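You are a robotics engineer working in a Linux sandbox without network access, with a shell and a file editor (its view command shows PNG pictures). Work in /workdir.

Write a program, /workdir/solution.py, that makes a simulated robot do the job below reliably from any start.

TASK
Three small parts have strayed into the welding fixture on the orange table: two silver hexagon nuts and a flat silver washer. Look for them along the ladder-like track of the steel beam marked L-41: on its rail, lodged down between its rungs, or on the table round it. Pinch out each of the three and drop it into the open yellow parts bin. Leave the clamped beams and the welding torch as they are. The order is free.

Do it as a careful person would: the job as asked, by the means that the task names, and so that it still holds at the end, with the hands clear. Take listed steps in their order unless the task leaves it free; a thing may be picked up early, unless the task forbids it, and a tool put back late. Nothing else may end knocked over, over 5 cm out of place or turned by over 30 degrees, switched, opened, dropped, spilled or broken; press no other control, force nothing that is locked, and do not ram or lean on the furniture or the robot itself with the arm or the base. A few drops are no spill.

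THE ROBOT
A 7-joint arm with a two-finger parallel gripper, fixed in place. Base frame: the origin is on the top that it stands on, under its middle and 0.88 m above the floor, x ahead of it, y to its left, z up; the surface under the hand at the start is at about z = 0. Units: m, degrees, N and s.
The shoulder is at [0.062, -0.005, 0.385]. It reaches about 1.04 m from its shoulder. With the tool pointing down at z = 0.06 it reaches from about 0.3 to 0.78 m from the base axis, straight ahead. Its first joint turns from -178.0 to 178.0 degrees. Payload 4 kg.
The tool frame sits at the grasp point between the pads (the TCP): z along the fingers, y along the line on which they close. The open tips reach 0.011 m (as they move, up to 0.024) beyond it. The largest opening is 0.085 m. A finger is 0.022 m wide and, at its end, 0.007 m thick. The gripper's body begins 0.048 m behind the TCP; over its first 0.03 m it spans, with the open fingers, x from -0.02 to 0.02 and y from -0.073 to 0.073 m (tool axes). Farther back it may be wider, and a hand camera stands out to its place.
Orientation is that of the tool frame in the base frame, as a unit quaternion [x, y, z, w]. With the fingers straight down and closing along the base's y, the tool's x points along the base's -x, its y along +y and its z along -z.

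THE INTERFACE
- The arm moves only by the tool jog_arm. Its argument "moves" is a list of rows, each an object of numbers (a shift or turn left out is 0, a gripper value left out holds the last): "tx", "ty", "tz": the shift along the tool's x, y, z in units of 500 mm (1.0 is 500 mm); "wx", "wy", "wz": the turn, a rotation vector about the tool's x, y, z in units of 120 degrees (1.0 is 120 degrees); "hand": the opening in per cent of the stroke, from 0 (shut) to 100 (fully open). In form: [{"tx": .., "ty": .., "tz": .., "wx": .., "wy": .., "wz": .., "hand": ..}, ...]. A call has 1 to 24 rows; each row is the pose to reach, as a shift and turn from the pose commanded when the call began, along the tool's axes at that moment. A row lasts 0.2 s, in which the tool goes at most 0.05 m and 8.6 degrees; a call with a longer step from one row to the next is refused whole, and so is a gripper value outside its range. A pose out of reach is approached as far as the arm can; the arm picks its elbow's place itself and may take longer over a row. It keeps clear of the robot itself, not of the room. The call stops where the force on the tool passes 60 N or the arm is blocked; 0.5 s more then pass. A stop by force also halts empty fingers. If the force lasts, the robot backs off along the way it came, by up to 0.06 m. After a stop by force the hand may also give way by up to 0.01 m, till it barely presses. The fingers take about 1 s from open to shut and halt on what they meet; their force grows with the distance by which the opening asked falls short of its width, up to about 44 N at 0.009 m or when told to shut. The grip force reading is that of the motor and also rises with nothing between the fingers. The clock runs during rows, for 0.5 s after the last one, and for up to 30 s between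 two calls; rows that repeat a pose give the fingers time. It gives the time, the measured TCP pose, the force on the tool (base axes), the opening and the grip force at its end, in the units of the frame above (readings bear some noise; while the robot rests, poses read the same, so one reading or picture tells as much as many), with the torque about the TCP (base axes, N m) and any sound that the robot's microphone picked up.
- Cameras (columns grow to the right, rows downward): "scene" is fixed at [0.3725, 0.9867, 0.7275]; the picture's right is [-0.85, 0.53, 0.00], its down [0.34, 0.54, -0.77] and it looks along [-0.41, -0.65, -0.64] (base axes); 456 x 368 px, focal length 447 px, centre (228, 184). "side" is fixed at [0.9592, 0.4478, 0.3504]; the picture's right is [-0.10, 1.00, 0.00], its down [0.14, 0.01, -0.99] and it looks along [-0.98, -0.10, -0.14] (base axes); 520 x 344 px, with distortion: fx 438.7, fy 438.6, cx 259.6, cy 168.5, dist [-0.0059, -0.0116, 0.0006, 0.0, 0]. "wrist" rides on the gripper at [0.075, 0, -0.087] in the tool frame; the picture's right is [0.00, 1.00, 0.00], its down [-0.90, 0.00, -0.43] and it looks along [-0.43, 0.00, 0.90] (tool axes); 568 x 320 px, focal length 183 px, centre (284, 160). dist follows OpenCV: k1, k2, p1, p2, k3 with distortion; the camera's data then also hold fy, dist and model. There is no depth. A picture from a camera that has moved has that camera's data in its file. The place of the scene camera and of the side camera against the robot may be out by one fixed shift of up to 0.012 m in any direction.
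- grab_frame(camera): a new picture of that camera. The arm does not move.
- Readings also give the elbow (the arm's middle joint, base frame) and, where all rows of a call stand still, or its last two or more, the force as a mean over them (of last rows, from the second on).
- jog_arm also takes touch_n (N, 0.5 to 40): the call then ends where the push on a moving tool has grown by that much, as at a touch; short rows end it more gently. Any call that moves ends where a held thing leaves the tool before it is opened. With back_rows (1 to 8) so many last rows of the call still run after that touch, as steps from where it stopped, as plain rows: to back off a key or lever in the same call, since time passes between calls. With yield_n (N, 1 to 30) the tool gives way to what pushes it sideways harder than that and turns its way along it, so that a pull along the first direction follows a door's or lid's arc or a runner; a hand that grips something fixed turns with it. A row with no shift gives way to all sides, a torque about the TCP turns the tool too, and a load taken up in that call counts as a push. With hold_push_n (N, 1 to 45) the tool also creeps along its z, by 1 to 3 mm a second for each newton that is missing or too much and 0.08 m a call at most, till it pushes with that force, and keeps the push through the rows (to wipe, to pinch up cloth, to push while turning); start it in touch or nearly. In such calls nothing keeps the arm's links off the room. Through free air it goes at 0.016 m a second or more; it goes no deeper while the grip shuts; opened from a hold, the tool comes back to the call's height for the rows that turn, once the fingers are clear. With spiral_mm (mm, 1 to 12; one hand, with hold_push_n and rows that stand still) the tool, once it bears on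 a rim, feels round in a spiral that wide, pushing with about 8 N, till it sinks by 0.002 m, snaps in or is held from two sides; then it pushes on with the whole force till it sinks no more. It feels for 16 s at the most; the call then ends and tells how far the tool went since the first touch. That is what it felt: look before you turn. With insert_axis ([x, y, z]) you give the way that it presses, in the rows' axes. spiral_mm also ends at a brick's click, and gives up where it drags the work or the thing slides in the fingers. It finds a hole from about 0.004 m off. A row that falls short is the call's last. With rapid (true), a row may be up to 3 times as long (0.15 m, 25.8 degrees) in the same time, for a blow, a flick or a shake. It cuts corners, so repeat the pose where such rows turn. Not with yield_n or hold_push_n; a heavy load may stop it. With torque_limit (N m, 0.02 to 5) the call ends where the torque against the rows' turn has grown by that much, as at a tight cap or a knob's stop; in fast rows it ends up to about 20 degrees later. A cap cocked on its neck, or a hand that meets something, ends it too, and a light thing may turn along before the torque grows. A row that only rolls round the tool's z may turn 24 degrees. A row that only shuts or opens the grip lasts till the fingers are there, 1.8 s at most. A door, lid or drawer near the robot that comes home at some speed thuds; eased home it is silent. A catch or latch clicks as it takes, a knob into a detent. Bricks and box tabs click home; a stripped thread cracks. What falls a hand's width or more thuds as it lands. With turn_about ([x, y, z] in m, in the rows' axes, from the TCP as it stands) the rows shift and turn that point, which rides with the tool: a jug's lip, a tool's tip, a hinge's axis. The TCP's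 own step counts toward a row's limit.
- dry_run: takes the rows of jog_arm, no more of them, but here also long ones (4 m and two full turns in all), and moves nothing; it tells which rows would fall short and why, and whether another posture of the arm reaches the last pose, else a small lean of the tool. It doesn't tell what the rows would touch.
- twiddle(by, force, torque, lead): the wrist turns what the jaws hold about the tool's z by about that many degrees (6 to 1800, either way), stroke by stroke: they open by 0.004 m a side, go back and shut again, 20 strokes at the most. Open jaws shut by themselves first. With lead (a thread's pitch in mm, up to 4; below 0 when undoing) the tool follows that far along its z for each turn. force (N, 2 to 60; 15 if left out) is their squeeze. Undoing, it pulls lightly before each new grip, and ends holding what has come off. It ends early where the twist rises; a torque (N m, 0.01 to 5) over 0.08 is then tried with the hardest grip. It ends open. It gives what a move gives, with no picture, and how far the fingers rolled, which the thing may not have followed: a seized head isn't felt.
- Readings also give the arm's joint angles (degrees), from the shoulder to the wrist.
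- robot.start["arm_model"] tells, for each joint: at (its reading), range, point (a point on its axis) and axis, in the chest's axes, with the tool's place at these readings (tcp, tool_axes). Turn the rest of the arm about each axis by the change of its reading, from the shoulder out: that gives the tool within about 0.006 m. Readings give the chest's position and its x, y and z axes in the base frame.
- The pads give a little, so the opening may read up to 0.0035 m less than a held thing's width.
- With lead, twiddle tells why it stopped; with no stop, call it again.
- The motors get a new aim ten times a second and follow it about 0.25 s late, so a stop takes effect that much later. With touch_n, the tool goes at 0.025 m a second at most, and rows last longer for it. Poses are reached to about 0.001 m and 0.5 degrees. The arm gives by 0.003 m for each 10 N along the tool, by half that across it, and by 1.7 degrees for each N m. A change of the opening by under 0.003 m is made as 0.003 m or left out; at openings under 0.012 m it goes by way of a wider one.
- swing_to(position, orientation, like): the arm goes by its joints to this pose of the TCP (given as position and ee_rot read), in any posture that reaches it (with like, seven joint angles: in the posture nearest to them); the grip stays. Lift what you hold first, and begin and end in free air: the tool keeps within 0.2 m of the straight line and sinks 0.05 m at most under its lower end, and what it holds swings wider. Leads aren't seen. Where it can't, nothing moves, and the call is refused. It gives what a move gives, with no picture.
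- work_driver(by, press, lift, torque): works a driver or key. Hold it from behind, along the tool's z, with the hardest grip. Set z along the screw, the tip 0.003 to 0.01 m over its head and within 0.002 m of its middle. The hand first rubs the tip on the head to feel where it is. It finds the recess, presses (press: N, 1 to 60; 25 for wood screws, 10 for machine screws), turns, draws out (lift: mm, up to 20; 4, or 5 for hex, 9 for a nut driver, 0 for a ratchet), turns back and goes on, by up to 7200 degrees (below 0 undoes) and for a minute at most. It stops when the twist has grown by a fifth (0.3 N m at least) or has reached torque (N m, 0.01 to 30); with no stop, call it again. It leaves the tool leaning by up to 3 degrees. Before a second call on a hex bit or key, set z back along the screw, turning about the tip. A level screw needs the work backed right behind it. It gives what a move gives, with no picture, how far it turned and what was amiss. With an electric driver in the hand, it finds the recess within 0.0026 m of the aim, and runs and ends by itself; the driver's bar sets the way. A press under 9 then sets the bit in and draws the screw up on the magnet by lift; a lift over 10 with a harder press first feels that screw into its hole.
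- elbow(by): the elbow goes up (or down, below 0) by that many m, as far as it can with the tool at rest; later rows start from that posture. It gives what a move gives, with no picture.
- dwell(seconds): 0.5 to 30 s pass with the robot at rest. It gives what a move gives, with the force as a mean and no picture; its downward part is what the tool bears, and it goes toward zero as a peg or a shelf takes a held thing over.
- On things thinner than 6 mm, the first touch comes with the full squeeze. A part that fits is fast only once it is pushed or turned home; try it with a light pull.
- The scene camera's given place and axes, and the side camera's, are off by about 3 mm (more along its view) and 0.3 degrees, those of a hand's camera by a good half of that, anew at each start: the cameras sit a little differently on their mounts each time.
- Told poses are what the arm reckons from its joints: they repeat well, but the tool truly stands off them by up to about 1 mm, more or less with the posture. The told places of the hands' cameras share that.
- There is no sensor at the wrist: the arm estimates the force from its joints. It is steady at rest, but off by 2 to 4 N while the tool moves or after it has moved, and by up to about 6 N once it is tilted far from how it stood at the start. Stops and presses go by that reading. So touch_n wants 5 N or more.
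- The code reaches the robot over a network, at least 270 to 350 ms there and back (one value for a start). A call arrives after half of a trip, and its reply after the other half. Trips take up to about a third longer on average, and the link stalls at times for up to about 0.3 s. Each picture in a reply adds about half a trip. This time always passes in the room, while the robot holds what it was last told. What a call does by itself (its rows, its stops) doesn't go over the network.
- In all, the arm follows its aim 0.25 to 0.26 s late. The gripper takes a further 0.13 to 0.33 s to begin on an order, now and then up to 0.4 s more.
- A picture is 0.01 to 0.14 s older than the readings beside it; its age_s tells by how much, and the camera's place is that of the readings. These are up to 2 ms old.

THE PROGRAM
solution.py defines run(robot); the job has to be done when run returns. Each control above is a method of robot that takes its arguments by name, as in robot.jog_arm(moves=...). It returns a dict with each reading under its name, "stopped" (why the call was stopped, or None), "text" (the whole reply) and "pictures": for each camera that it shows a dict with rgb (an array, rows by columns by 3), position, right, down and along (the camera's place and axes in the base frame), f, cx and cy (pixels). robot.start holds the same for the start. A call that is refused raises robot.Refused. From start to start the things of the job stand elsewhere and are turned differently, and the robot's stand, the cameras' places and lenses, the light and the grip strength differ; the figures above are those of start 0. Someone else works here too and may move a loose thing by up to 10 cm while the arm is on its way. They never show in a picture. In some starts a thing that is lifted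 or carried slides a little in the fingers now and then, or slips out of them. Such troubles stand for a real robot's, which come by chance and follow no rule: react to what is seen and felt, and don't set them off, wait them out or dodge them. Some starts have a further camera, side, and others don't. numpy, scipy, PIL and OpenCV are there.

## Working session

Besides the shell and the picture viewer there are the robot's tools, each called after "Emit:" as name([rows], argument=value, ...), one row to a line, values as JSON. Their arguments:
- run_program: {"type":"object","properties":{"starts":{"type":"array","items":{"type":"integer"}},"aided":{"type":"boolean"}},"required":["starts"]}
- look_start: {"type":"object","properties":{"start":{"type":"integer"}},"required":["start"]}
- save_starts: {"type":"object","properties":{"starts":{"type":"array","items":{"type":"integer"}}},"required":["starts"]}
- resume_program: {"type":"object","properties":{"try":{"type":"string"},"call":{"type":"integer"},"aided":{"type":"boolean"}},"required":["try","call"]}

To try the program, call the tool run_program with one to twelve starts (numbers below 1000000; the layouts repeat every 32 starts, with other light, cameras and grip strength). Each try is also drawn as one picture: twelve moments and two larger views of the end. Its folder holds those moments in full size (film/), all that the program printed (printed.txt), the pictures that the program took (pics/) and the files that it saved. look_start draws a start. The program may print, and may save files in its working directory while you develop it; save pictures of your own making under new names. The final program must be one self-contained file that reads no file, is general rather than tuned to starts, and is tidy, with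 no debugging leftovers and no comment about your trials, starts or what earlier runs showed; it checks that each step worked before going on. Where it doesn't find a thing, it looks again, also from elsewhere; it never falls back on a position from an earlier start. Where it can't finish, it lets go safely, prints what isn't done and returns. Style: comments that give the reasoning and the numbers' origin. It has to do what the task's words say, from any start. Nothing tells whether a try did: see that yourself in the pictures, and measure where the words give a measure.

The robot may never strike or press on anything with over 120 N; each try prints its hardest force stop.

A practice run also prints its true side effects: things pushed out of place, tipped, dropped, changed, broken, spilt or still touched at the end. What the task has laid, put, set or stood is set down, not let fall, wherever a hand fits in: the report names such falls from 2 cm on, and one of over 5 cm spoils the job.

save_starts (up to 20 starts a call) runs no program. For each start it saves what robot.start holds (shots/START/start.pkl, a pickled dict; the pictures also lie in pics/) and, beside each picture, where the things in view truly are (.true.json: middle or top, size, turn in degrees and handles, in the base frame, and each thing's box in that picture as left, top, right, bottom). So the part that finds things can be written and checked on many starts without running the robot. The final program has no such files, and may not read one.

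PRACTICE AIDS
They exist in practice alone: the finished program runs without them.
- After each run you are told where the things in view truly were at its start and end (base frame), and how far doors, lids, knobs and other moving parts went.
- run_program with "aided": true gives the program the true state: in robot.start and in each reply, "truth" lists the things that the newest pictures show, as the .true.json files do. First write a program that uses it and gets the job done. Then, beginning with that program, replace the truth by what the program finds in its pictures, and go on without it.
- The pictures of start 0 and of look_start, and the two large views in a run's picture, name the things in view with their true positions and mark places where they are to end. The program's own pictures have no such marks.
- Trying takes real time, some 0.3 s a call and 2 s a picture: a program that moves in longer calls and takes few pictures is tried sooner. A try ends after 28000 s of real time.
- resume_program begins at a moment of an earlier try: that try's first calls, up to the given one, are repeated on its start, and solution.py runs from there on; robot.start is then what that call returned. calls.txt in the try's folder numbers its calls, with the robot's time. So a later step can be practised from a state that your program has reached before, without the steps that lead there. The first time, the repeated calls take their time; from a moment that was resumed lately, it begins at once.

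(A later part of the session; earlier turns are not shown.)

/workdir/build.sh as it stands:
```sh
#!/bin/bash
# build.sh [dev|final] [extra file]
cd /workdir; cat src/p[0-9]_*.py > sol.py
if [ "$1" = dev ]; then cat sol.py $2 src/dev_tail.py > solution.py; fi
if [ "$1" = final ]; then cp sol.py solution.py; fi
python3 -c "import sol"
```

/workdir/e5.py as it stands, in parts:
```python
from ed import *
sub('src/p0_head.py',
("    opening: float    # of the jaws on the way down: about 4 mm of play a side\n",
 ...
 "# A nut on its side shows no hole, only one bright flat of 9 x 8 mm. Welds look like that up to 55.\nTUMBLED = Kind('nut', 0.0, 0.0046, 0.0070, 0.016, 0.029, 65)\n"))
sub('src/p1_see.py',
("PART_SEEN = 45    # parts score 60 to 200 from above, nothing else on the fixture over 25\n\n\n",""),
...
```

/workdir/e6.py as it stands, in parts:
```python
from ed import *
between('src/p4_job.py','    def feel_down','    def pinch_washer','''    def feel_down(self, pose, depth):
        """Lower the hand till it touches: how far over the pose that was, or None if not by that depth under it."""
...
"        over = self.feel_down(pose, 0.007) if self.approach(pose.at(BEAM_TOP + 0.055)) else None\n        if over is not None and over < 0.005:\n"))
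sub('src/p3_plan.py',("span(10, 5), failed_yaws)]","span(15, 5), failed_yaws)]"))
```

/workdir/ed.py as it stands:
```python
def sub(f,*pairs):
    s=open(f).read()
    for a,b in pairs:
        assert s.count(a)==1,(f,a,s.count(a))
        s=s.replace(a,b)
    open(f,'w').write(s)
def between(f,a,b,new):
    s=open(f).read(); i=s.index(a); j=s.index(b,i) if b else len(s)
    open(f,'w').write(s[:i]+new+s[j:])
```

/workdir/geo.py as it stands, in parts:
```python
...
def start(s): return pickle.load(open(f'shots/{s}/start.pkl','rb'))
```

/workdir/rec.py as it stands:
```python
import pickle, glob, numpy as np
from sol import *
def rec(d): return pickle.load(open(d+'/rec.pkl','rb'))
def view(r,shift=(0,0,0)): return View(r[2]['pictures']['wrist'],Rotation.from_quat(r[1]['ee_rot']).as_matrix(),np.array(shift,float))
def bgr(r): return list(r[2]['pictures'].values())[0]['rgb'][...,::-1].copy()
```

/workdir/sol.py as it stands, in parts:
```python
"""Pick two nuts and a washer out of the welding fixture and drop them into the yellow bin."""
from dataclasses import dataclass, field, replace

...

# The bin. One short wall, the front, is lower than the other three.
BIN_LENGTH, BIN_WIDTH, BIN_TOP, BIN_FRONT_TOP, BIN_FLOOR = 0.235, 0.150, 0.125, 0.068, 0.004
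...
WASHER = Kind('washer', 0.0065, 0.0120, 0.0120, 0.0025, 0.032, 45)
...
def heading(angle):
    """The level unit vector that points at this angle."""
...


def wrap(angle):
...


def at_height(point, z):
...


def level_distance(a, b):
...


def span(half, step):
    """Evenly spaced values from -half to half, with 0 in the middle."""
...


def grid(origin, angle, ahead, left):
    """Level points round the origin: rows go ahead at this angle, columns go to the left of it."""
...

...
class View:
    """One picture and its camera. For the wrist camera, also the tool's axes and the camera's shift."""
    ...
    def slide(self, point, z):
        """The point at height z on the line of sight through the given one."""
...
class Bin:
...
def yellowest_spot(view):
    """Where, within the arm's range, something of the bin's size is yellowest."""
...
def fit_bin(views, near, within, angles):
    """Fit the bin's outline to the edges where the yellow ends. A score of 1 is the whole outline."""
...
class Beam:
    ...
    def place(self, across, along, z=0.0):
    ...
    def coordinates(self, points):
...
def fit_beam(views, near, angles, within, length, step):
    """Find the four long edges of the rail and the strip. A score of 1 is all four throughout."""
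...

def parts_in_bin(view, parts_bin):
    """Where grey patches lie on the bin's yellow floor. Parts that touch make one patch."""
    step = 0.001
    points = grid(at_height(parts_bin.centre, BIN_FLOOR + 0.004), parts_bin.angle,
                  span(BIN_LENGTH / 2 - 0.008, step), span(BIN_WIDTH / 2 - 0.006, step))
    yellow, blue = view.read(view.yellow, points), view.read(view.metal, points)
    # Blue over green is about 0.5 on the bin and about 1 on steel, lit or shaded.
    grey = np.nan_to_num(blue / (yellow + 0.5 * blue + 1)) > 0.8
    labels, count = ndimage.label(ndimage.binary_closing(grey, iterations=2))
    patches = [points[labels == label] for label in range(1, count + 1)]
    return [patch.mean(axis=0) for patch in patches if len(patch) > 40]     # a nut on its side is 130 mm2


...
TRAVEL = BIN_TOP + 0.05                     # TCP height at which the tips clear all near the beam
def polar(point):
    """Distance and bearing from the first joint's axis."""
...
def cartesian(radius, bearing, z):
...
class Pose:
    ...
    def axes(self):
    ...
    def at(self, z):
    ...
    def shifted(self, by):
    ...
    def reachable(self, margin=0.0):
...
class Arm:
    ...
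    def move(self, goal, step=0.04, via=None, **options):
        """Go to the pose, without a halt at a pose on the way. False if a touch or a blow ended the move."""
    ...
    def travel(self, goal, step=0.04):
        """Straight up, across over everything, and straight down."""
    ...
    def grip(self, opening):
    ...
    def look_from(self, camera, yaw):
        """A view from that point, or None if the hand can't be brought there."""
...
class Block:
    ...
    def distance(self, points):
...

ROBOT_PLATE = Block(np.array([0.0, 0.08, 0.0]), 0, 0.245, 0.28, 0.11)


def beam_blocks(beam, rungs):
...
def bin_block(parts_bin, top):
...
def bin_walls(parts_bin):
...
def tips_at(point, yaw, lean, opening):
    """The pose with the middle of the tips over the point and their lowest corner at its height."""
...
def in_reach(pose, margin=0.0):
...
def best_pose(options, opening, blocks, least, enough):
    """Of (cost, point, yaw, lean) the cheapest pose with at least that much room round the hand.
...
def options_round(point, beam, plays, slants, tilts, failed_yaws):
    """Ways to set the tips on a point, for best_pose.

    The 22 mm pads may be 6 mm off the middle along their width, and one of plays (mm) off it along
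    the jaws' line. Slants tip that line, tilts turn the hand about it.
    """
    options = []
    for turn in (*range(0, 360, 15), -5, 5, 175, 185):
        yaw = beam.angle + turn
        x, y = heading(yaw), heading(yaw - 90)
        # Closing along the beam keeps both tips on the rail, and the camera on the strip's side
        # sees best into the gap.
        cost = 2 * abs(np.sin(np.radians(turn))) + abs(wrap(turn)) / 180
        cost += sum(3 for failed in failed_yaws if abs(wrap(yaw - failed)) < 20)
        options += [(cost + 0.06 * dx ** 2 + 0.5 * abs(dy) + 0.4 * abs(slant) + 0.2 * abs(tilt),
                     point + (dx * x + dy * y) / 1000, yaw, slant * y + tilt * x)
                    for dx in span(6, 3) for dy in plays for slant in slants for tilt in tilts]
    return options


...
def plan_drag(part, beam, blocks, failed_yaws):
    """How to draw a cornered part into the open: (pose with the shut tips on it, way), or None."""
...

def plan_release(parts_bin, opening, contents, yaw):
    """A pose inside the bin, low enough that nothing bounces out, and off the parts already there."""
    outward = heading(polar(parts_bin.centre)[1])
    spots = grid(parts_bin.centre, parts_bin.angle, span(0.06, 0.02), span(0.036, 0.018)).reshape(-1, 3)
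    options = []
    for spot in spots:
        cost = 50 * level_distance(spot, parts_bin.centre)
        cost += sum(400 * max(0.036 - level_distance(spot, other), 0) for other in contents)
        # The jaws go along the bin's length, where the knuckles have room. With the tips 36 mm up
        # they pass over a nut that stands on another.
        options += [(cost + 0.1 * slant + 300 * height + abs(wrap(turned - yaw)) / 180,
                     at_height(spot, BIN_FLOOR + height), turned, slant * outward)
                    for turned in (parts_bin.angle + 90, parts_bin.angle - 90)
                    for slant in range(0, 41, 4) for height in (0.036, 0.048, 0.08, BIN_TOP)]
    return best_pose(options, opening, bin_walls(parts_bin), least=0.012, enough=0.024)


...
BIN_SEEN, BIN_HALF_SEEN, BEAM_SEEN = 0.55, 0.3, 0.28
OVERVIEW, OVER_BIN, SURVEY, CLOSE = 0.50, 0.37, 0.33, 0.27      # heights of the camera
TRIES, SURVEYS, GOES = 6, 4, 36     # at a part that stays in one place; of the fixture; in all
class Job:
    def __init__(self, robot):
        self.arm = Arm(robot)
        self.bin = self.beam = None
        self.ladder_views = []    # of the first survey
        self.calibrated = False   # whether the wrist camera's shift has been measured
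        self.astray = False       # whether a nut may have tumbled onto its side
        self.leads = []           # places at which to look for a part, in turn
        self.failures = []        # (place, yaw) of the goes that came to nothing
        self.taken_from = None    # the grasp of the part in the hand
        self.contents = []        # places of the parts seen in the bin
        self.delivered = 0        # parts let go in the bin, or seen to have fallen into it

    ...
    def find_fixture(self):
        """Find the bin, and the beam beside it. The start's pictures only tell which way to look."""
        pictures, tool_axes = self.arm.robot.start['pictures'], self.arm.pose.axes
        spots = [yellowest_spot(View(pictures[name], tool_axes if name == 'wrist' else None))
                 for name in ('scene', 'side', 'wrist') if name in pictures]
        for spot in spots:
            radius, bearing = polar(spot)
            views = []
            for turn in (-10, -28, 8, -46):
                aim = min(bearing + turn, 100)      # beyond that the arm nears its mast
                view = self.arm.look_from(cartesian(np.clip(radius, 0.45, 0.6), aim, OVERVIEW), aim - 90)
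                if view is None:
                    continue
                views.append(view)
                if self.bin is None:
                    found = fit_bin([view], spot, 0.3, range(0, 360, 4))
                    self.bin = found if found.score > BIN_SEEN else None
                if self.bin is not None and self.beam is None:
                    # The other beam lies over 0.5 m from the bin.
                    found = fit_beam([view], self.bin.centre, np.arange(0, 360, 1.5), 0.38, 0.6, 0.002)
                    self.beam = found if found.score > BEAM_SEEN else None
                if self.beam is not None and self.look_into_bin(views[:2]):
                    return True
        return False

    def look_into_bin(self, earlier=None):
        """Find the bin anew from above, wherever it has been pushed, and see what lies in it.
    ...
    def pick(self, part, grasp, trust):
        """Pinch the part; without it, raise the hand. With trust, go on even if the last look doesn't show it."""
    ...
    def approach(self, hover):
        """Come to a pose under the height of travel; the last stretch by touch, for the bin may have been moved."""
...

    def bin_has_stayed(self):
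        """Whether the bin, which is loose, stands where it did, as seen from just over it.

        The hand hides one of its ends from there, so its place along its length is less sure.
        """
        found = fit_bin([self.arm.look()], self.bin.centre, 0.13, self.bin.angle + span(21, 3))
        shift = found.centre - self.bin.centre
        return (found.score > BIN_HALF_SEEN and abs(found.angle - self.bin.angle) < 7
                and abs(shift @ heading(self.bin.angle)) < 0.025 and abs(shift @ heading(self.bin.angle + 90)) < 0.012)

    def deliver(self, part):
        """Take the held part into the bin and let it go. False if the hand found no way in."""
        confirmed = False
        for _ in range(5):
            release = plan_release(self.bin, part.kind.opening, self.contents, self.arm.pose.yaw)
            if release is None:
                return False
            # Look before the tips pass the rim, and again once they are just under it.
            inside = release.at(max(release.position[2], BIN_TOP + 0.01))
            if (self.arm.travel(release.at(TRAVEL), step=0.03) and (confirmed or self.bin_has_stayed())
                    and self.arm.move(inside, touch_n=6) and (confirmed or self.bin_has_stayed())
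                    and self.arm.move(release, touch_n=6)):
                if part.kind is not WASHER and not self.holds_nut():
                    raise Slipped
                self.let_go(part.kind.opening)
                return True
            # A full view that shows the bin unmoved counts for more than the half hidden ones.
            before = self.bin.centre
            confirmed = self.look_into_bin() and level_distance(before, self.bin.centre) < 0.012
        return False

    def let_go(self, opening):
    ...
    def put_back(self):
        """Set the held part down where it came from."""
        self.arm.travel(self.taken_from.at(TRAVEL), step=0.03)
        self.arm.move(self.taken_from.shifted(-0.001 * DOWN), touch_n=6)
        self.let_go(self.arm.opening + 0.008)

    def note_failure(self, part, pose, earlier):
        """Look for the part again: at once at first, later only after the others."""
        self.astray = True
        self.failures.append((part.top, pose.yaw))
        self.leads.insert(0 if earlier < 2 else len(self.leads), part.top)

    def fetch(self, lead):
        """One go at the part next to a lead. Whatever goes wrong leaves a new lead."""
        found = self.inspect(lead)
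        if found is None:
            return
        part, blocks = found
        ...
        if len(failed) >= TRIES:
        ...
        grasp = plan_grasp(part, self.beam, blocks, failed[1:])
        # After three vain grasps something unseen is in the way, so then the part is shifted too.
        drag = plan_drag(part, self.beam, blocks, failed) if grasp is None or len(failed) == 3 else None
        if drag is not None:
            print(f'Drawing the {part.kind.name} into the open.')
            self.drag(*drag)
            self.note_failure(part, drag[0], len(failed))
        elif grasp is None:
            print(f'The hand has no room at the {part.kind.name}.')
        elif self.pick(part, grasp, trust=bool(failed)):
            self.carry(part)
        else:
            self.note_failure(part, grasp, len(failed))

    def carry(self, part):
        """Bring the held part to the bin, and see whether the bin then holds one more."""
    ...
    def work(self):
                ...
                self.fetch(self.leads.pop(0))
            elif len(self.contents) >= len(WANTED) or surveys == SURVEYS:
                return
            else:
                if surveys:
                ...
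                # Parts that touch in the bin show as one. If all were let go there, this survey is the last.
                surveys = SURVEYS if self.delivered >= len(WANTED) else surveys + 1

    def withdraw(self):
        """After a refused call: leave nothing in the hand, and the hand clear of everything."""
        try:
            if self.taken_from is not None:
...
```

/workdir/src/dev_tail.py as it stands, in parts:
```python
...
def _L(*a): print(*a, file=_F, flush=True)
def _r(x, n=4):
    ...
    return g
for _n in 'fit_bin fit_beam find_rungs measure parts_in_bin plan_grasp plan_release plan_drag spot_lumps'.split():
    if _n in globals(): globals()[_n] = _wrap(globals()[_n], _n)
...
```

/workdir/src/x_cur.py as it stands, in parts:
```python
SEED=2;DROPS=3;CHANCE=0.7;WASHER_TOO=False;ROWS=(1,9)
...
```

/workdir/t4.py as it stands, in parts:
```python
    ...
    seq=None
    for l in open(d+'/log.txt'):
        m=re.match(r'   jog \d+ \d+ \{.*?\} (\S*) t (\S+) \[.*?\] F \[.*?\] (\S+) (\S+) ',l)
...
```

View /workdir/my/b58.png

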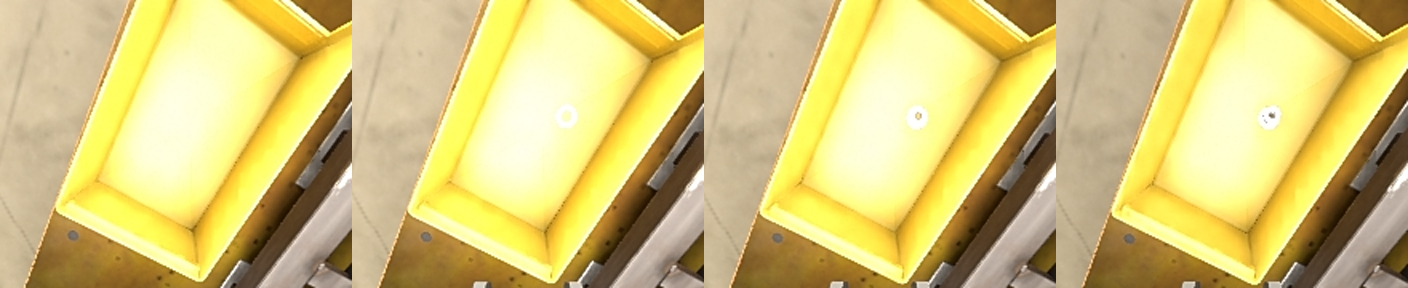

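```bash
cd /workdir && cp sol.py sol_old.py && python3 - <<'E'
from ed import sub
sub('src/p1_see.py', ("""    # Blue over green is about 0.5 on the bin and about 1 on steel, lit or shaded.
    grey = np.nan_to_num(blue / (yellow + 0.5 * blue + 1)) > 0.8
""", """    # Blue over green, in per cent, is about 50 on the bin and about 100 on steel, lit or shaded.
    # Glare takes the bin's floor up to 90, but evenly, so a part must also stand out from 4 cm round it.
    ratio = np.clip(np.nan_to_num(100 * blue / (yellow + 0.5 * blue + 1)), 0, 200).astype(np.uint8)
    grey = (ratio > 80) & (ratio > cv2.medianBlur(ratio, 41) + 8)
"""))
E
./build.sh dev; cat > t11.py <<'E'
import re,ast,sol_old
from rec import *
for d in sorted(glob.glob('runs/01[289]_*')):
    R=rec(d); o=[];n=[]
    for l in open(d+'/log.txt'):
        m=re.match(r'   pic \d+ #(\d+)',l)
        if m: i=int(m[1])
        if l.startswith('fit_bin'): b=ast.literal_eval(l[8:l.rindex('}')+1])
        if l.startswith('parts_in_bin'):
            B=Bin(np.array(b['centre']),b['angle'],1); v=view(R[i])
            o.append(len(sol_old.parts_in_bin(v,B))); n.append(len(parts_in_bin(v,B)))
    if o!=n: print(d,o,n)
R=rec('runs/019_start58'); i=[i for i,r in enumerate(R) if 'look_into_bin' in r[0]][0]; v=view(R[i])
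for px in ((174+140/1.6,10/1.6),(174+50/1.6,210/1.6),(174+25/1.6,285/1.6)):
    w=v.axes.T@np.array([(px[0]-v.centre[0])/v.focal,(px[1]-v.centre[1])/v.focal,1]); print(v.slide(v.origin+w,0).round(3))
E
python3 t11.py
```

```text
runs/019_start58 [1, 1, 1, 2, 1] [0, 1, 1, 1, 1]
[-0.087  0.81   0.   ]
[-0.103  0.568  0.   ]
[-0.1    0.441  0.   ]
```

```bash
cd /workdir && python3 - <<'E'
from ed import sub
sub('src/p0_head.py', ('''from dataclasses import''','''from contextlib import suppress
from dataclasses import'''),
('''# The bin. One short''', '''# Behind the bin the table ends, this far from the middle of the gap.
TABLE_EDGE = 0.34

# The bin. One short'''))
sub('src/p3_plan.py', ('''def plan_release(''', '''def plan_rim_grasp(parts_bin, way):
    """A pose with the open tips astride a long wall, from which the bin can be slid that way; or None."""
    outward = heading(polar(parts_bin.centre)[1])
    spots = grid(at_height(parts_bin.centre, BIN_TOP - 0.02), parts_bin.angle, np.array([0, 0.04, -0.04]),
                 np.array([-1, 1]) * (BIN_WIDTH / 2 - 0.002)).reshape(-1, 3)
    poses = (tips_at(spot, parts_bin.angle + turn, slant * outward, RIM_OPENING)
             for slant in (0, 3, 6, 9) for spot in spots for turn in (0, 180))
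    return next((pose for pose in poses if in_reach(pose) and in_reach(pose.shifted(way))), None)


def plan_bin_slide(part, parts_bin, beam):
    """The way to slide the bin off a part that lies against it, or None if that wouldn't help."""
    outline = bin_block(parts_bin, BIN_TOP)
    now = outline.distance(part.top)
    base = grid(parts_bin.centre, parts_bin.angle, span(BIN_LENGTH / 2, 0.0025), span(BIN_WIDTH / 2, 0.0025))

    def allowed(way):
        on_table = beam.coordinates(parts_bin.centre + way)[0] > 0.035 - TABLE_EDGE
        free = all(block.distance(base + way).min() > 0.005 for block in [*beam_blocks(beam, []), ROBOT_PLATE])
        return on_table and free and plan_rim_grasp(parts_bin, way) is not None

    # 32 mm gives the hand room, and is well short of the 50 mm that count as out of place.
    ways = [0.032 * heading(angle) for angle in range(0, 360, 15)] if now < 0.04 else []
    ways = [way for way in ways if outline.distance(part.top - way) > now + 0.012 and allowed(way)]
    return max(ways, key=lambda way: outline.distance(part.top - way), default=None)


def plan_release('''),
('''ROBOT_PLATE = Block(np.array([0.0, 0.08, 0.0]), 0, 0.245, 0.28, 0.11)
''','''ROBOT_PLATE = Block(np.array([0.0, 0.08, 0.0]), 0, 0.245, 0.28, 0.11)
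RIM_OPENING = 0.03      # of the jaws, to come down on both sides of the bin's thin wall
'''))
sub('src/p4_job.py',
('''        self.contents = []  ''','''        self.slid = np.zeros(3)   # how far the hand has slid the bin
        self.contents = []  '''),
('''    def bin_has_stayed(self):''','''    def slide_bin(self, way):
        """Pinch the bin by a wall, so that it neither tips nor turns, slide it, and see where it then stands."""
        pose = plan_rim_grasp(self.bin, way)
        self.arm.grip(RIM_OPENING)
        if pose is not None and self.approach(pose):
            self.arm.grip(0)
            with suppress(Slipped):
                self.arm.move(pose.shifted(way), step=0.004, touch_n=15)
            self.slid += at_height(self.arm.pose.position - pose.position, 0)
        self.let_go(RIM_OPENING)
        self.look_into_bin()

    @property
    def bin_is_aside(self):
        return np.linalg.norm(self.slid) > 0.008

    def bin_has_stayed(self):'''),
('''            # Look before the tips pass the rim, and again once they are just under it.
            inside = release.at(max(release.position[2], BIN_TOP + 0.01))
            if (self.arm.travel(release.at(TRAVEL), step=0.03) and (confirmed or self.bin_has_stayed())
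''','''            # Go straight to the bin, and turn the hand only there, where a fall does no harm.
            unturned = replace(release.at(TRAVEL), yaw=self.arm.pose.yaw)
            if unturned.reachable():
                self.arm.travel(unturned)
            # Look before the tips pass the rim, and again once they are just under it.
            inside = release.at(max(release.position[2], BIN_TOP + 0.01))
            if (self.arm.travel(release.at(TRAVEL)) and (confirmed or self.bin_has_stayed())
'''),
('''        self.arm.travel(self.taken_from.at(TRAVEL), step=0.03)
''','''        self.arm.travel(self.taken_from.at(TRAVEL))
'''),
('''        # After three vain grasps something unseen is in the way, so then the part is shifted too.
        drag = plan_drag(part, self.beam, blocks, failed) if grasp is None or len(failed) == 3 else None
        if drag is not None:
            print(f'Drawing the {part.kind.name} into the open.')
            self.drag(*drag)
            self.note_failure(part, drag[0], len(failed))
        elif grasp is None:
            print(f'The hand has no room at the {part.kind.name}.')
        elif self.pick(part, grasp, trust=bool(failed)):
            self.carry(part)
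        else:
            self.note_failure(part, grasp, len(failed))
''','''        # After three vain grasps something unseen is in the way, so then too it needs more room.
        if (grasp is None or len(failed) == 3) and self.make_room(part, blocks, failed):
            return
        if grasp is None:
            print(f'The hand has no room at the {part.kind.name}.')
        elif self.pick(part, grasp, trust=bool(failed)):
            self.carry(part)
        else:
            self.note_failure(part, grasp.yaw, len(failed))
'''),
('''    def note_failure(self, part, pose, earlier):''','''    def note_failure(self, part, yaw, earlier):'''),
('''(part.top, pose.yaw))''','''(part.top, yaw))'''),
('''    def fetch(self, lead):''','''    def make_room(self, part, blocks, failed):
        """Slide the bin off a cornered part, or else draw the part into the open. False if neither can be done."""
        way = None if self.bin_is_aside else plan_bin_slide(part, self.bin, self.beam)
        if way is not None:
            print(f'Sliding the bin off the {part.kind.name}.')
            self.slide_bin(way)
            self.note_failure(part, np.nan, len(failed))      # no yaw is to blame
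            return True
        drag = plan_drag(part, self.beam, blocks, failed)
        if drag is not None:
            print(f'Drawing the {part.kind.name} into the open.')
            self.drag(*drag)
            self.note_failure(part, drag[0].yaw, len(failed))
        return drag is not None

    def fetch(self, lead):'''),
('''surveys == SURVEYS:
                return
''','''surveys == SURVEYS:
                break
'''),
('''else surveys + 1
''','''else surveys + 1
        if self.bin_is_aside:
            self.look_into_bin()
            self.slide_bin(-self.slid)
'''))
sub('src/dev_tail.py',("plan_drag spot_lumps","plan_drag plan_bin_slide"))
E
./build.sh dev; awk 'length>120' sol.py; grep -n "" runs/019_start55/calls.txt | sed -n '98,104p' | cut -c1-100; grep -n "^plan_grasp None" runs/019_start55/log.txt | head -1; grep "jog 10[0-8] " runs/019_start55/log.txt | cut -c1-70
```

```text
98:98 196.0 s jog_arm
99:99 196.3 s grab_frame
100:100 201.3 s jog_arm
101:101 202.8 s jog_arm
102:102 203.1 s grab_frame
103:103 212.1 s jog_arm
104:104 212.4 s grab_frame
167:plan_grasp None 11.5s
   jog 100 20 {}  t 201.3 [0.1854, 0.2423, 0.2422] F [0.0, 0.3, -0.2] 
   jog 101 3 {}  t 202.8 [0.1955, 0.2196, 0.243] F [0.6, -0.5, -0.6] 0
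   jog 103 16 {}  t 212.1 [0.0278, 0.6962, 0.1818] F [-0.8, -2.4, -0.9
   jog 105 9 {}  t 216.4 [-0.0091, 0.7215, 0.1818] F [1.1, -0.8, 0.4] 
   jog 107 9 {}  t 220.3 [0.0265, 0.7571, 0.1741] F [0.4, -0.4, -0.7] 
```

Emit:
resume_program(try="019_start55", call=100, aided=false)

```text
start 55: the program ran to its end; ended at 201 s after 0 calls; force stops 0; side effects: none; picture: runs/022_start55/film.png
truly, at the start (base frame, m): nut middle [0.235, 0.4, 0.004], turned -90.0 degrees; parts bin middle [-0.019, 0.766, 0.063], turned 179.0 degrees; nut middle [0.202, 0.565, 0.074], turned -90.0 degrees; washer middle [0.192, 0.265, 0.071], turned -90.0 degrees; steel beam workpiece middle [0.222, 0.415, 0.045], turned -90.0 degrees
truly, at the end (base frame, m): nut middle [-0.057, 0.73, 0.012], turned -133.0 degrees; parts bin middle [-0.019, 0.766, 0.063], turned 179.0 degrees; nut middle [0.064, 0.761, 0.004], turned -132.0 degrees; washer middle [-0.02, 0.784, 0.005], turned 89.0 degrees; side pusher pad middle [0.307, 0.165, 0.05], slid to 0.001 (shut -0.022, open 0.003); steel beam workpiece middle [0.222, 0.415, 0.045], turned -90.0 degrees; welding torch middle [0.369, -0.013, 0.016], turned -50.0 degrees; side pusher pad middle [0.307, 0.625, 0.05], slid to 0.001 (shut -0.022, open 0.003); steel beam workpiece middle [0.572, 0.415, 0.045], turned -90.0 degrees
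truly, parts that move: side pusher pad slides from -22 (shut) to 3 (open) mm: 1 at the start, 1 to 1 on the way, 1 at the end; clamp piston rod slides from -4 (shut) to 50 (open) mm: -0.1 at the start, -0.1 to -0.1 on the way, -0.1 at the end; toggle clamp arm turns from -3 (shut) to 78 (open) degrees: -0.1 at the start, -0.1 to -0.1 on the way, -0.1 at the end; welding torch trigger slides from 0 (shut) to 4 (open) mm: -0 at the start, -0 to -0 on the way, -0 at the end; side pusher valve lever turns from -50 (shut) to 50 (open) degrees: 50 at the start, 50 to 50 on the way, 50 at the end
Found no yellow bin.
Not done: only 0 of the three parts are known to be in the bin.
```

```bash
cd /workdir && python3 - <<'E'
from ed import sub
sub('src/p4_job.py', ('''        for spot in spots:
            radius, bearing = polar(spot)
''','''        # If none of those hints holds, the search goes round the robot.
        for spot in spots + [cartesian(0.65, bearing, 0) for bearing in (90, 45, 0, -45, -90)]:
            radius, bearing = polar(spot)
'''),
('''            self.note_failure(part, np.nan, len(failed))      # no yaw is to blame
''','''            self.note_failure(part, None, len(failed))
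'''),
('''# (place, yaw) of the goes that came to nothing''','''# (place, the hand's yaw there or None) of the goes that fetched nothing'''))
sub('src/p3_plan.py', ("if abs(wrap(yaw - failed)) < 20)","if failed is not None and abs(wrap(yaw - failed)) < 20)"))
E
./build.sh dev; awk 'length>120' sol.py
```

```text
(no output)
```

Emit:
resume_program(try="019_start55", call=100, aided=false)

```text
start 55: the program ran to its end; ended at 284 s after 41 calls; force stops 0; side effects: none; picture: runs/023_start55/film.png
truly, at the start (base frame, m): nut middle [0.235, 0.4, 0.004], turned -90.0 degrees; parts bin middle [-0.019, 0.766, 0.063], turned 179.0 degrees; nut middle [0.202, 0.565, 0.074], turned -90.0 degrees; washer middle [0.192, 0.265, 0.071], turned -90.0 degrees; steel beam workpiece middle [0.222, 0.415, 0.045], turned -90.0 degrees
truly, at the end (base frame, m): nut middle [-0.057, 0.73, 0.012], turned -133.0 degrees; parts bin middle [-0.019, 0.766, 0.063], turned 179.0 degrees; nut middle [0.064, 0.761, 0.004], turned -132.0 degrees; washer middle [-0.02, 0.784, 0.005], turned 89.0 degrees
truly, parts that move: side pusher pad slides from -22 (shut) to 3 (open) mm: 1 at the start, 0.9 to 1 on the way, 0.9 at the end; toggle clamp arm turns from -3 (shut) to 78 (open) degrees: -0.1 at the start, -0.1 to -0.1 on the way, -0.1 at the end; clamp piston rod slides from -4 (shut) to 50 (open) mm: -0.1 at the start, -0.1 to -0.1 on the way, -0.1 at the end; end pusher pad slides from -22 (shut) to 3 (open) mm: 0.8 at the start, 0.8 to 0.8 on the way, 0.8 at the end
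Found no beam beside the bin.
Not done: only 0 of the three parts are known to be in the bin.
```

```bash
cd /workdir && sed -E "s/'(centre|angle|score|origin)': //g; s/ F \[.*\] 0\.0[0-9]* [0-9.]+ / /" runs/023_start55/log.txt | grep -v "pic " | cut -c1-120 | head -24;  grep jog runs/023_start55/log.txt | tail -7 | cut -c1-140
```

```text
   jog 1 20 {}  t 206.9 [0.1014, 0.5873, 0.4039] [87, 41, 4, 47, -2, 92, -87]  
   jog 2 2 {}  t 208.3 [0.0897, 0.6049, 0.4118] [89, 44, 5, 40, -4, 96, -96]  
fit_bin {[-0.0208, 0.7729, 0.0], 268.0, 0.5376} 1.7s
   jog 4 5 {}  t 212.5 [0.2768, 0.5643, 0.4133] [72, 44, 9, 40, -6, 97, -94]  
fit_bin {[0.3209, 0.6991, 0.0], 272.0, 0.4396} 1.6s
   jog 6 10 {}  t 217.4 [-0.0982, 0.5855, 0.414] [106, 44, 1, 39, -1, 97, -97]  
fit_bin {[-0.0183, 0.7703, 0.0], 268.0, 0.8112} 1.6s
fit_beam {[-0.0643, 0.7703, 0.0], 180.0, 0.0896} 0.4s
   jog 8 15 {}  t 223.8 [0.4402, 0.4718, 0.4099] [55, 44, 13, 40, -9, 97, -93]  
fit_beam {[0.3366, 0.7424, 0.0], 175.5, 0.0708} 0.5s
   jog 10 3 {}  t 226.9 [0.5066, 0.4065, 0.4117] [47, 44, 15, 41, -10, 96, -93]  
fit_beam {[0.2983, 0.7116, 0.0], 349.5, 0.0157} 0.4s
   jog 12 5 {}  t 229.7 [0.6132, 0.2466, 0.4146] [30, 44, 18, 39, -12, 98, -91]  
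fit_beam {[-0.0847, 0.4124, 0.0], 259.5, 0.0116} 0.5s
   jog 14 10 {}  t 234.2 [0.3624, 0.5242, 0.4114] [63, 44, 10, 40, -7, 96, -94]  
fit_beam {[0.2457, 0.7703, 0.0], 0.0, 0.1567} 0.5s
   jog 16 15 {}  t 239.1 [0.6617, 0.0648, 0.4146] [13, 45, 22, 39, -15, 98, -90]  
fit_beam {[-0.2365, 0.528, 0.0], 228.0, 0.0117} 0.4s
   jog 18 3 {}  t 242.2 [0.6626, -0.0286, 0.4128] [5, 44, 24, 41, -16, 97, -90]  
fit_beam {[-0.1765, 0.6352, 0.0], 40.5, 0.0115} 0.4s
   jog 20 5 {}  t 244.9 [0.6248, -0.2164, 0.4119] [-12, 45, 26, 40, -19, 98, -89]  
fit_beam {[0.0236, 0.7725, 0.0], 183.0, 0.0491} 0.4s
   jog 22 10 {}  t 249.4 [0.6455, 0.157, 0.4125] [21, 45, 19, 39, -13, 98, -91]  
fit_beam {[-0.0666, 0.4035, 0.0], 82.5, 0.0098} 0.4s
   jog 28 5 {}  t 260.0 [0.307, -0.5525, 0.4124] F [0.2, -1.2, -0.2] 0.0267 0.1 [-55, 46, 35, 40, -24, 99, -86]  
   jog 30 10 {}  t 263.8 [0.5851, -0.3011, 0.4128] F [0.3, -0.8, 0.1] 0.0267 0.0 [-20, 45, 28, 40, -19, 98, -89]  
   jog 32 15 {}  t 268.6 [0.1251, -0.6023, 0.4095] F [-0.3, -0.3, -0.3] 0.0267 0.2 [-72, 46, 38, 40, -27, 99, -85]  
   jog 34 3 {}  t 270.9 [0.03, -0.6037, 0.4129] F [0.9, -0.4, -0.2] 0.0267 0.0 [-80, 46, 40, 40, -28, 100, -85]  
   jog 36 5 {}  t 273.7 [-0.1561, -0.5657, 0.4135] F [1.4, -0.5, -0.6] 0.0267 0.0 [-98, 46, 42, 41, -29, 100, -84]  
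   jog 38 10 {}  t 278.3 [0.2178, -0.5841, 0.4133] F [0.2, 0.3, -1.1] 0.0267 0.0 [-63, 46, 37, 40, -26, 99, -86]  
   jog 40 15 {}  t 283.8 [-0.3188, -0.4717, 0.4116] F [-1.0, -0.6, -0.3] 0.0267 0.0 [-114, 47, 46, 41, -32, 101, -83]  
```

```bash
cd /workdir && python3 - <<'E'
from ed import between
between('src/p4_job.py','    def find_fixture(self):','    def look_into_bin(','''    def overviews(self, spot, turns):
        """Views of a spot from high up, each with the arm turned that far from it."""
        radius, bearing = polar(spot)
        for turn in turns:
            aim = min(bearing + turn, 100)      # beyond that the arm nears its mast
            view = self.arm.look_from(cartesian(np.clip(radius, 0.45, 0.6), aim, OVERVIEW), aim - 90)
            if view is not None:
                yield view

    def find_fixture(self):
        """Find the bin, and the beam beside it. The start's pictures only tell which way to look first."""
        pictures, tool_axes = self.arm.robot.start['pictures'], self.arm.pose.axes
        hints = [yellowest_spot(View(pictures[name], tool_axes if name == 'wrist' else None))
                 for name in ('scene', 'side', 'wrist') if name in pictures]
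        for spot in hints + [cartesian(0.65, bearing, 0) for bearing in (90, 45, 0, -45)]:
            for bin_view in self.overviews(spot, (-10, 8, -28)):
                found = fit_bin([bin_view], spot, 0.3, range(0, 360, 4))
                if found.score > BIN_SEEN:
                    self.bin = found
                    beam_view = self.find_beam()
                    if beam_view is not None and self.look_into_bin([bin_view, beam_view]):
                        return True
        return False

    def find_beam(self):
        """Find beam L-41, which runs past the bin; the other lies over 0.5 m from it. The view of it, or None."""
        for view in self.overviews(self.bin.centre, (-28, -18, -40, 0, 25)):
            found = fit_beam([view], self.bin.centre, np.arange(0, 360, 1.5), 0.38, 0.6, 0.002)
            if found.score > BEAM_SEEN:
                self.beam = found
                return view
        return None

''')
E
./build.sh dev; awk 'length>120' sol.py
```

```text
(no output)
```

Emit:
resume_program(try="019_start55", call=100, aided=false)

```text
start 55: the program ran to its end; ended at 359 s after 78 calls; force stops 0; side effects: none; picture: runs/024_start55/film.png
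truly, at the start (base frame, m): nut middle [0.235, 0.4, 0.004], turned -90.0 degrees; parts bin middle [-0.019, 0.766, 0.063], turned 179.0 degrees; nut middle [0.202, 0.565, 0.074], turned -90.0 degrees; washer middle [0.192, 0.265, 0.071], turned -90.0 degrees; steel beam workpiece middle [0.222, 0.415, 0.045], turned -90.0 degrees
truly, at the end (base frame, m): nut middle [-0.061, 0.729, 0.012], turned -133.0 degrees; parts bin middle [-0.022, 0.766, 0.063], turned 180.0 degrees; nut middle [-0.001, 0.85, 0.012], turned 34.0 degrees; washer middle [-0.025, 0.784, 0.005], turned 89.0 degrees; clamp piston rod middle [0.04, 0.995, 0.088], slid to -0.0001 (shut -0.004, open 0.05); toggle clamp arm middle [0.131, 0.995, 0.133], turned to -0.1 degrees (shut -3.0, open 78.0); side pusher pad middle [0.307, 0.625, 0.05], slid to 0.001 (shut -0.022, open 0.003); steel beam workpiece middle [0.222, 0.415, 0.045], turned -90.0 degrees
truly, parts that move: side pusher pad slides from -22 (shut) to 3 (open) mm: 1 at the start, 1 to 1 on the way, 1 at the end; clamp piston rod slides from -4 (shut) to 50 (open) mm: -0.1 at the start, -0.1 to -0.1 on the way, -0.1 at the end; toggle clamp arm turns from -3 (shut) to 78 (open) degrees: -0.1 at the start, -0.1 to -0.1 on the way, -0.1 at the end; welding torch trigger slides from 0 (shut) to 4 (open) mm: -0 at the start, -0 to -0 on the way, -0 at the end
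Sliding the bin off the nut.
The nut slipped out of the fingers.
Done: both nuts and the washer lie in the bin.
```

```bash
cd /workdir && cat > src/x_wall.py <<'E'

_deliver = Job.deliver
def _wall_drop(self, part):
    if not hasattr(self, 'drops'): self.drops = 0; self.rng = np.random.default_rng(int(abs(self.bin.centre[1])*1e5) + SEED)
    if part.kind is WASHER or self.drops >= DROPS: return _deliver(self, part)
    self.drops += 1
    B = self.bin; blocks = [*beam_blocks(self.beam, []), *bin_walls(B), bin_block(B, BIN_FRONT_TOP), ROBOT_PLATE]
    outline = bin_block(B, BIN_TOP); src = self.arm.pose.position
    for _ in range(20000):
        p = at_height(B.centre + self.rng.uniform(-0.16, 0.16, 3), 0.004)
        d = outline.distance(p)
        toward = (p - B.centre)[:2] @ (src - B.centre)[:2] / level_distance(p, B.centre) / level_distance(src, B.centre)
        if not (0.012 < d < 0.022 and toward > 0.5 and blocks[0].distance(p) > 0.015): continue
        opts = [(300*h + 0.1*abs(t) + 0.1*abs(s), at_height(p, h), yaw, t*heading(yaw) + s*heading(yaw-90)) for h in (0.02, 0.035, 0.05, 0.08, 0.13)
                for yaw in B.angle + np.arange(0, 360, 90) for t in (-25, -12, 0, 12, 25) for s in (-14, 0, 14)]
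        pose = best_pose(opts, 0.024, blocks, 0.003, 0.004)
        if pose: break
    self.arm.travel(pose.at(TRAVEL)); self.arm.move(pose, touch_n=8); self.let_go(0.024)
    _L('WALLDROP', _r(p), _r(pose))
    raise Slipped
Job.deliver = _wall_drop
E
(echo "SEED=1;DROPS=1"; cat src/x_wall.py) > src/x_cur.py; ./build.sh dev src/x_cur.py
```

```text
(no output)
```

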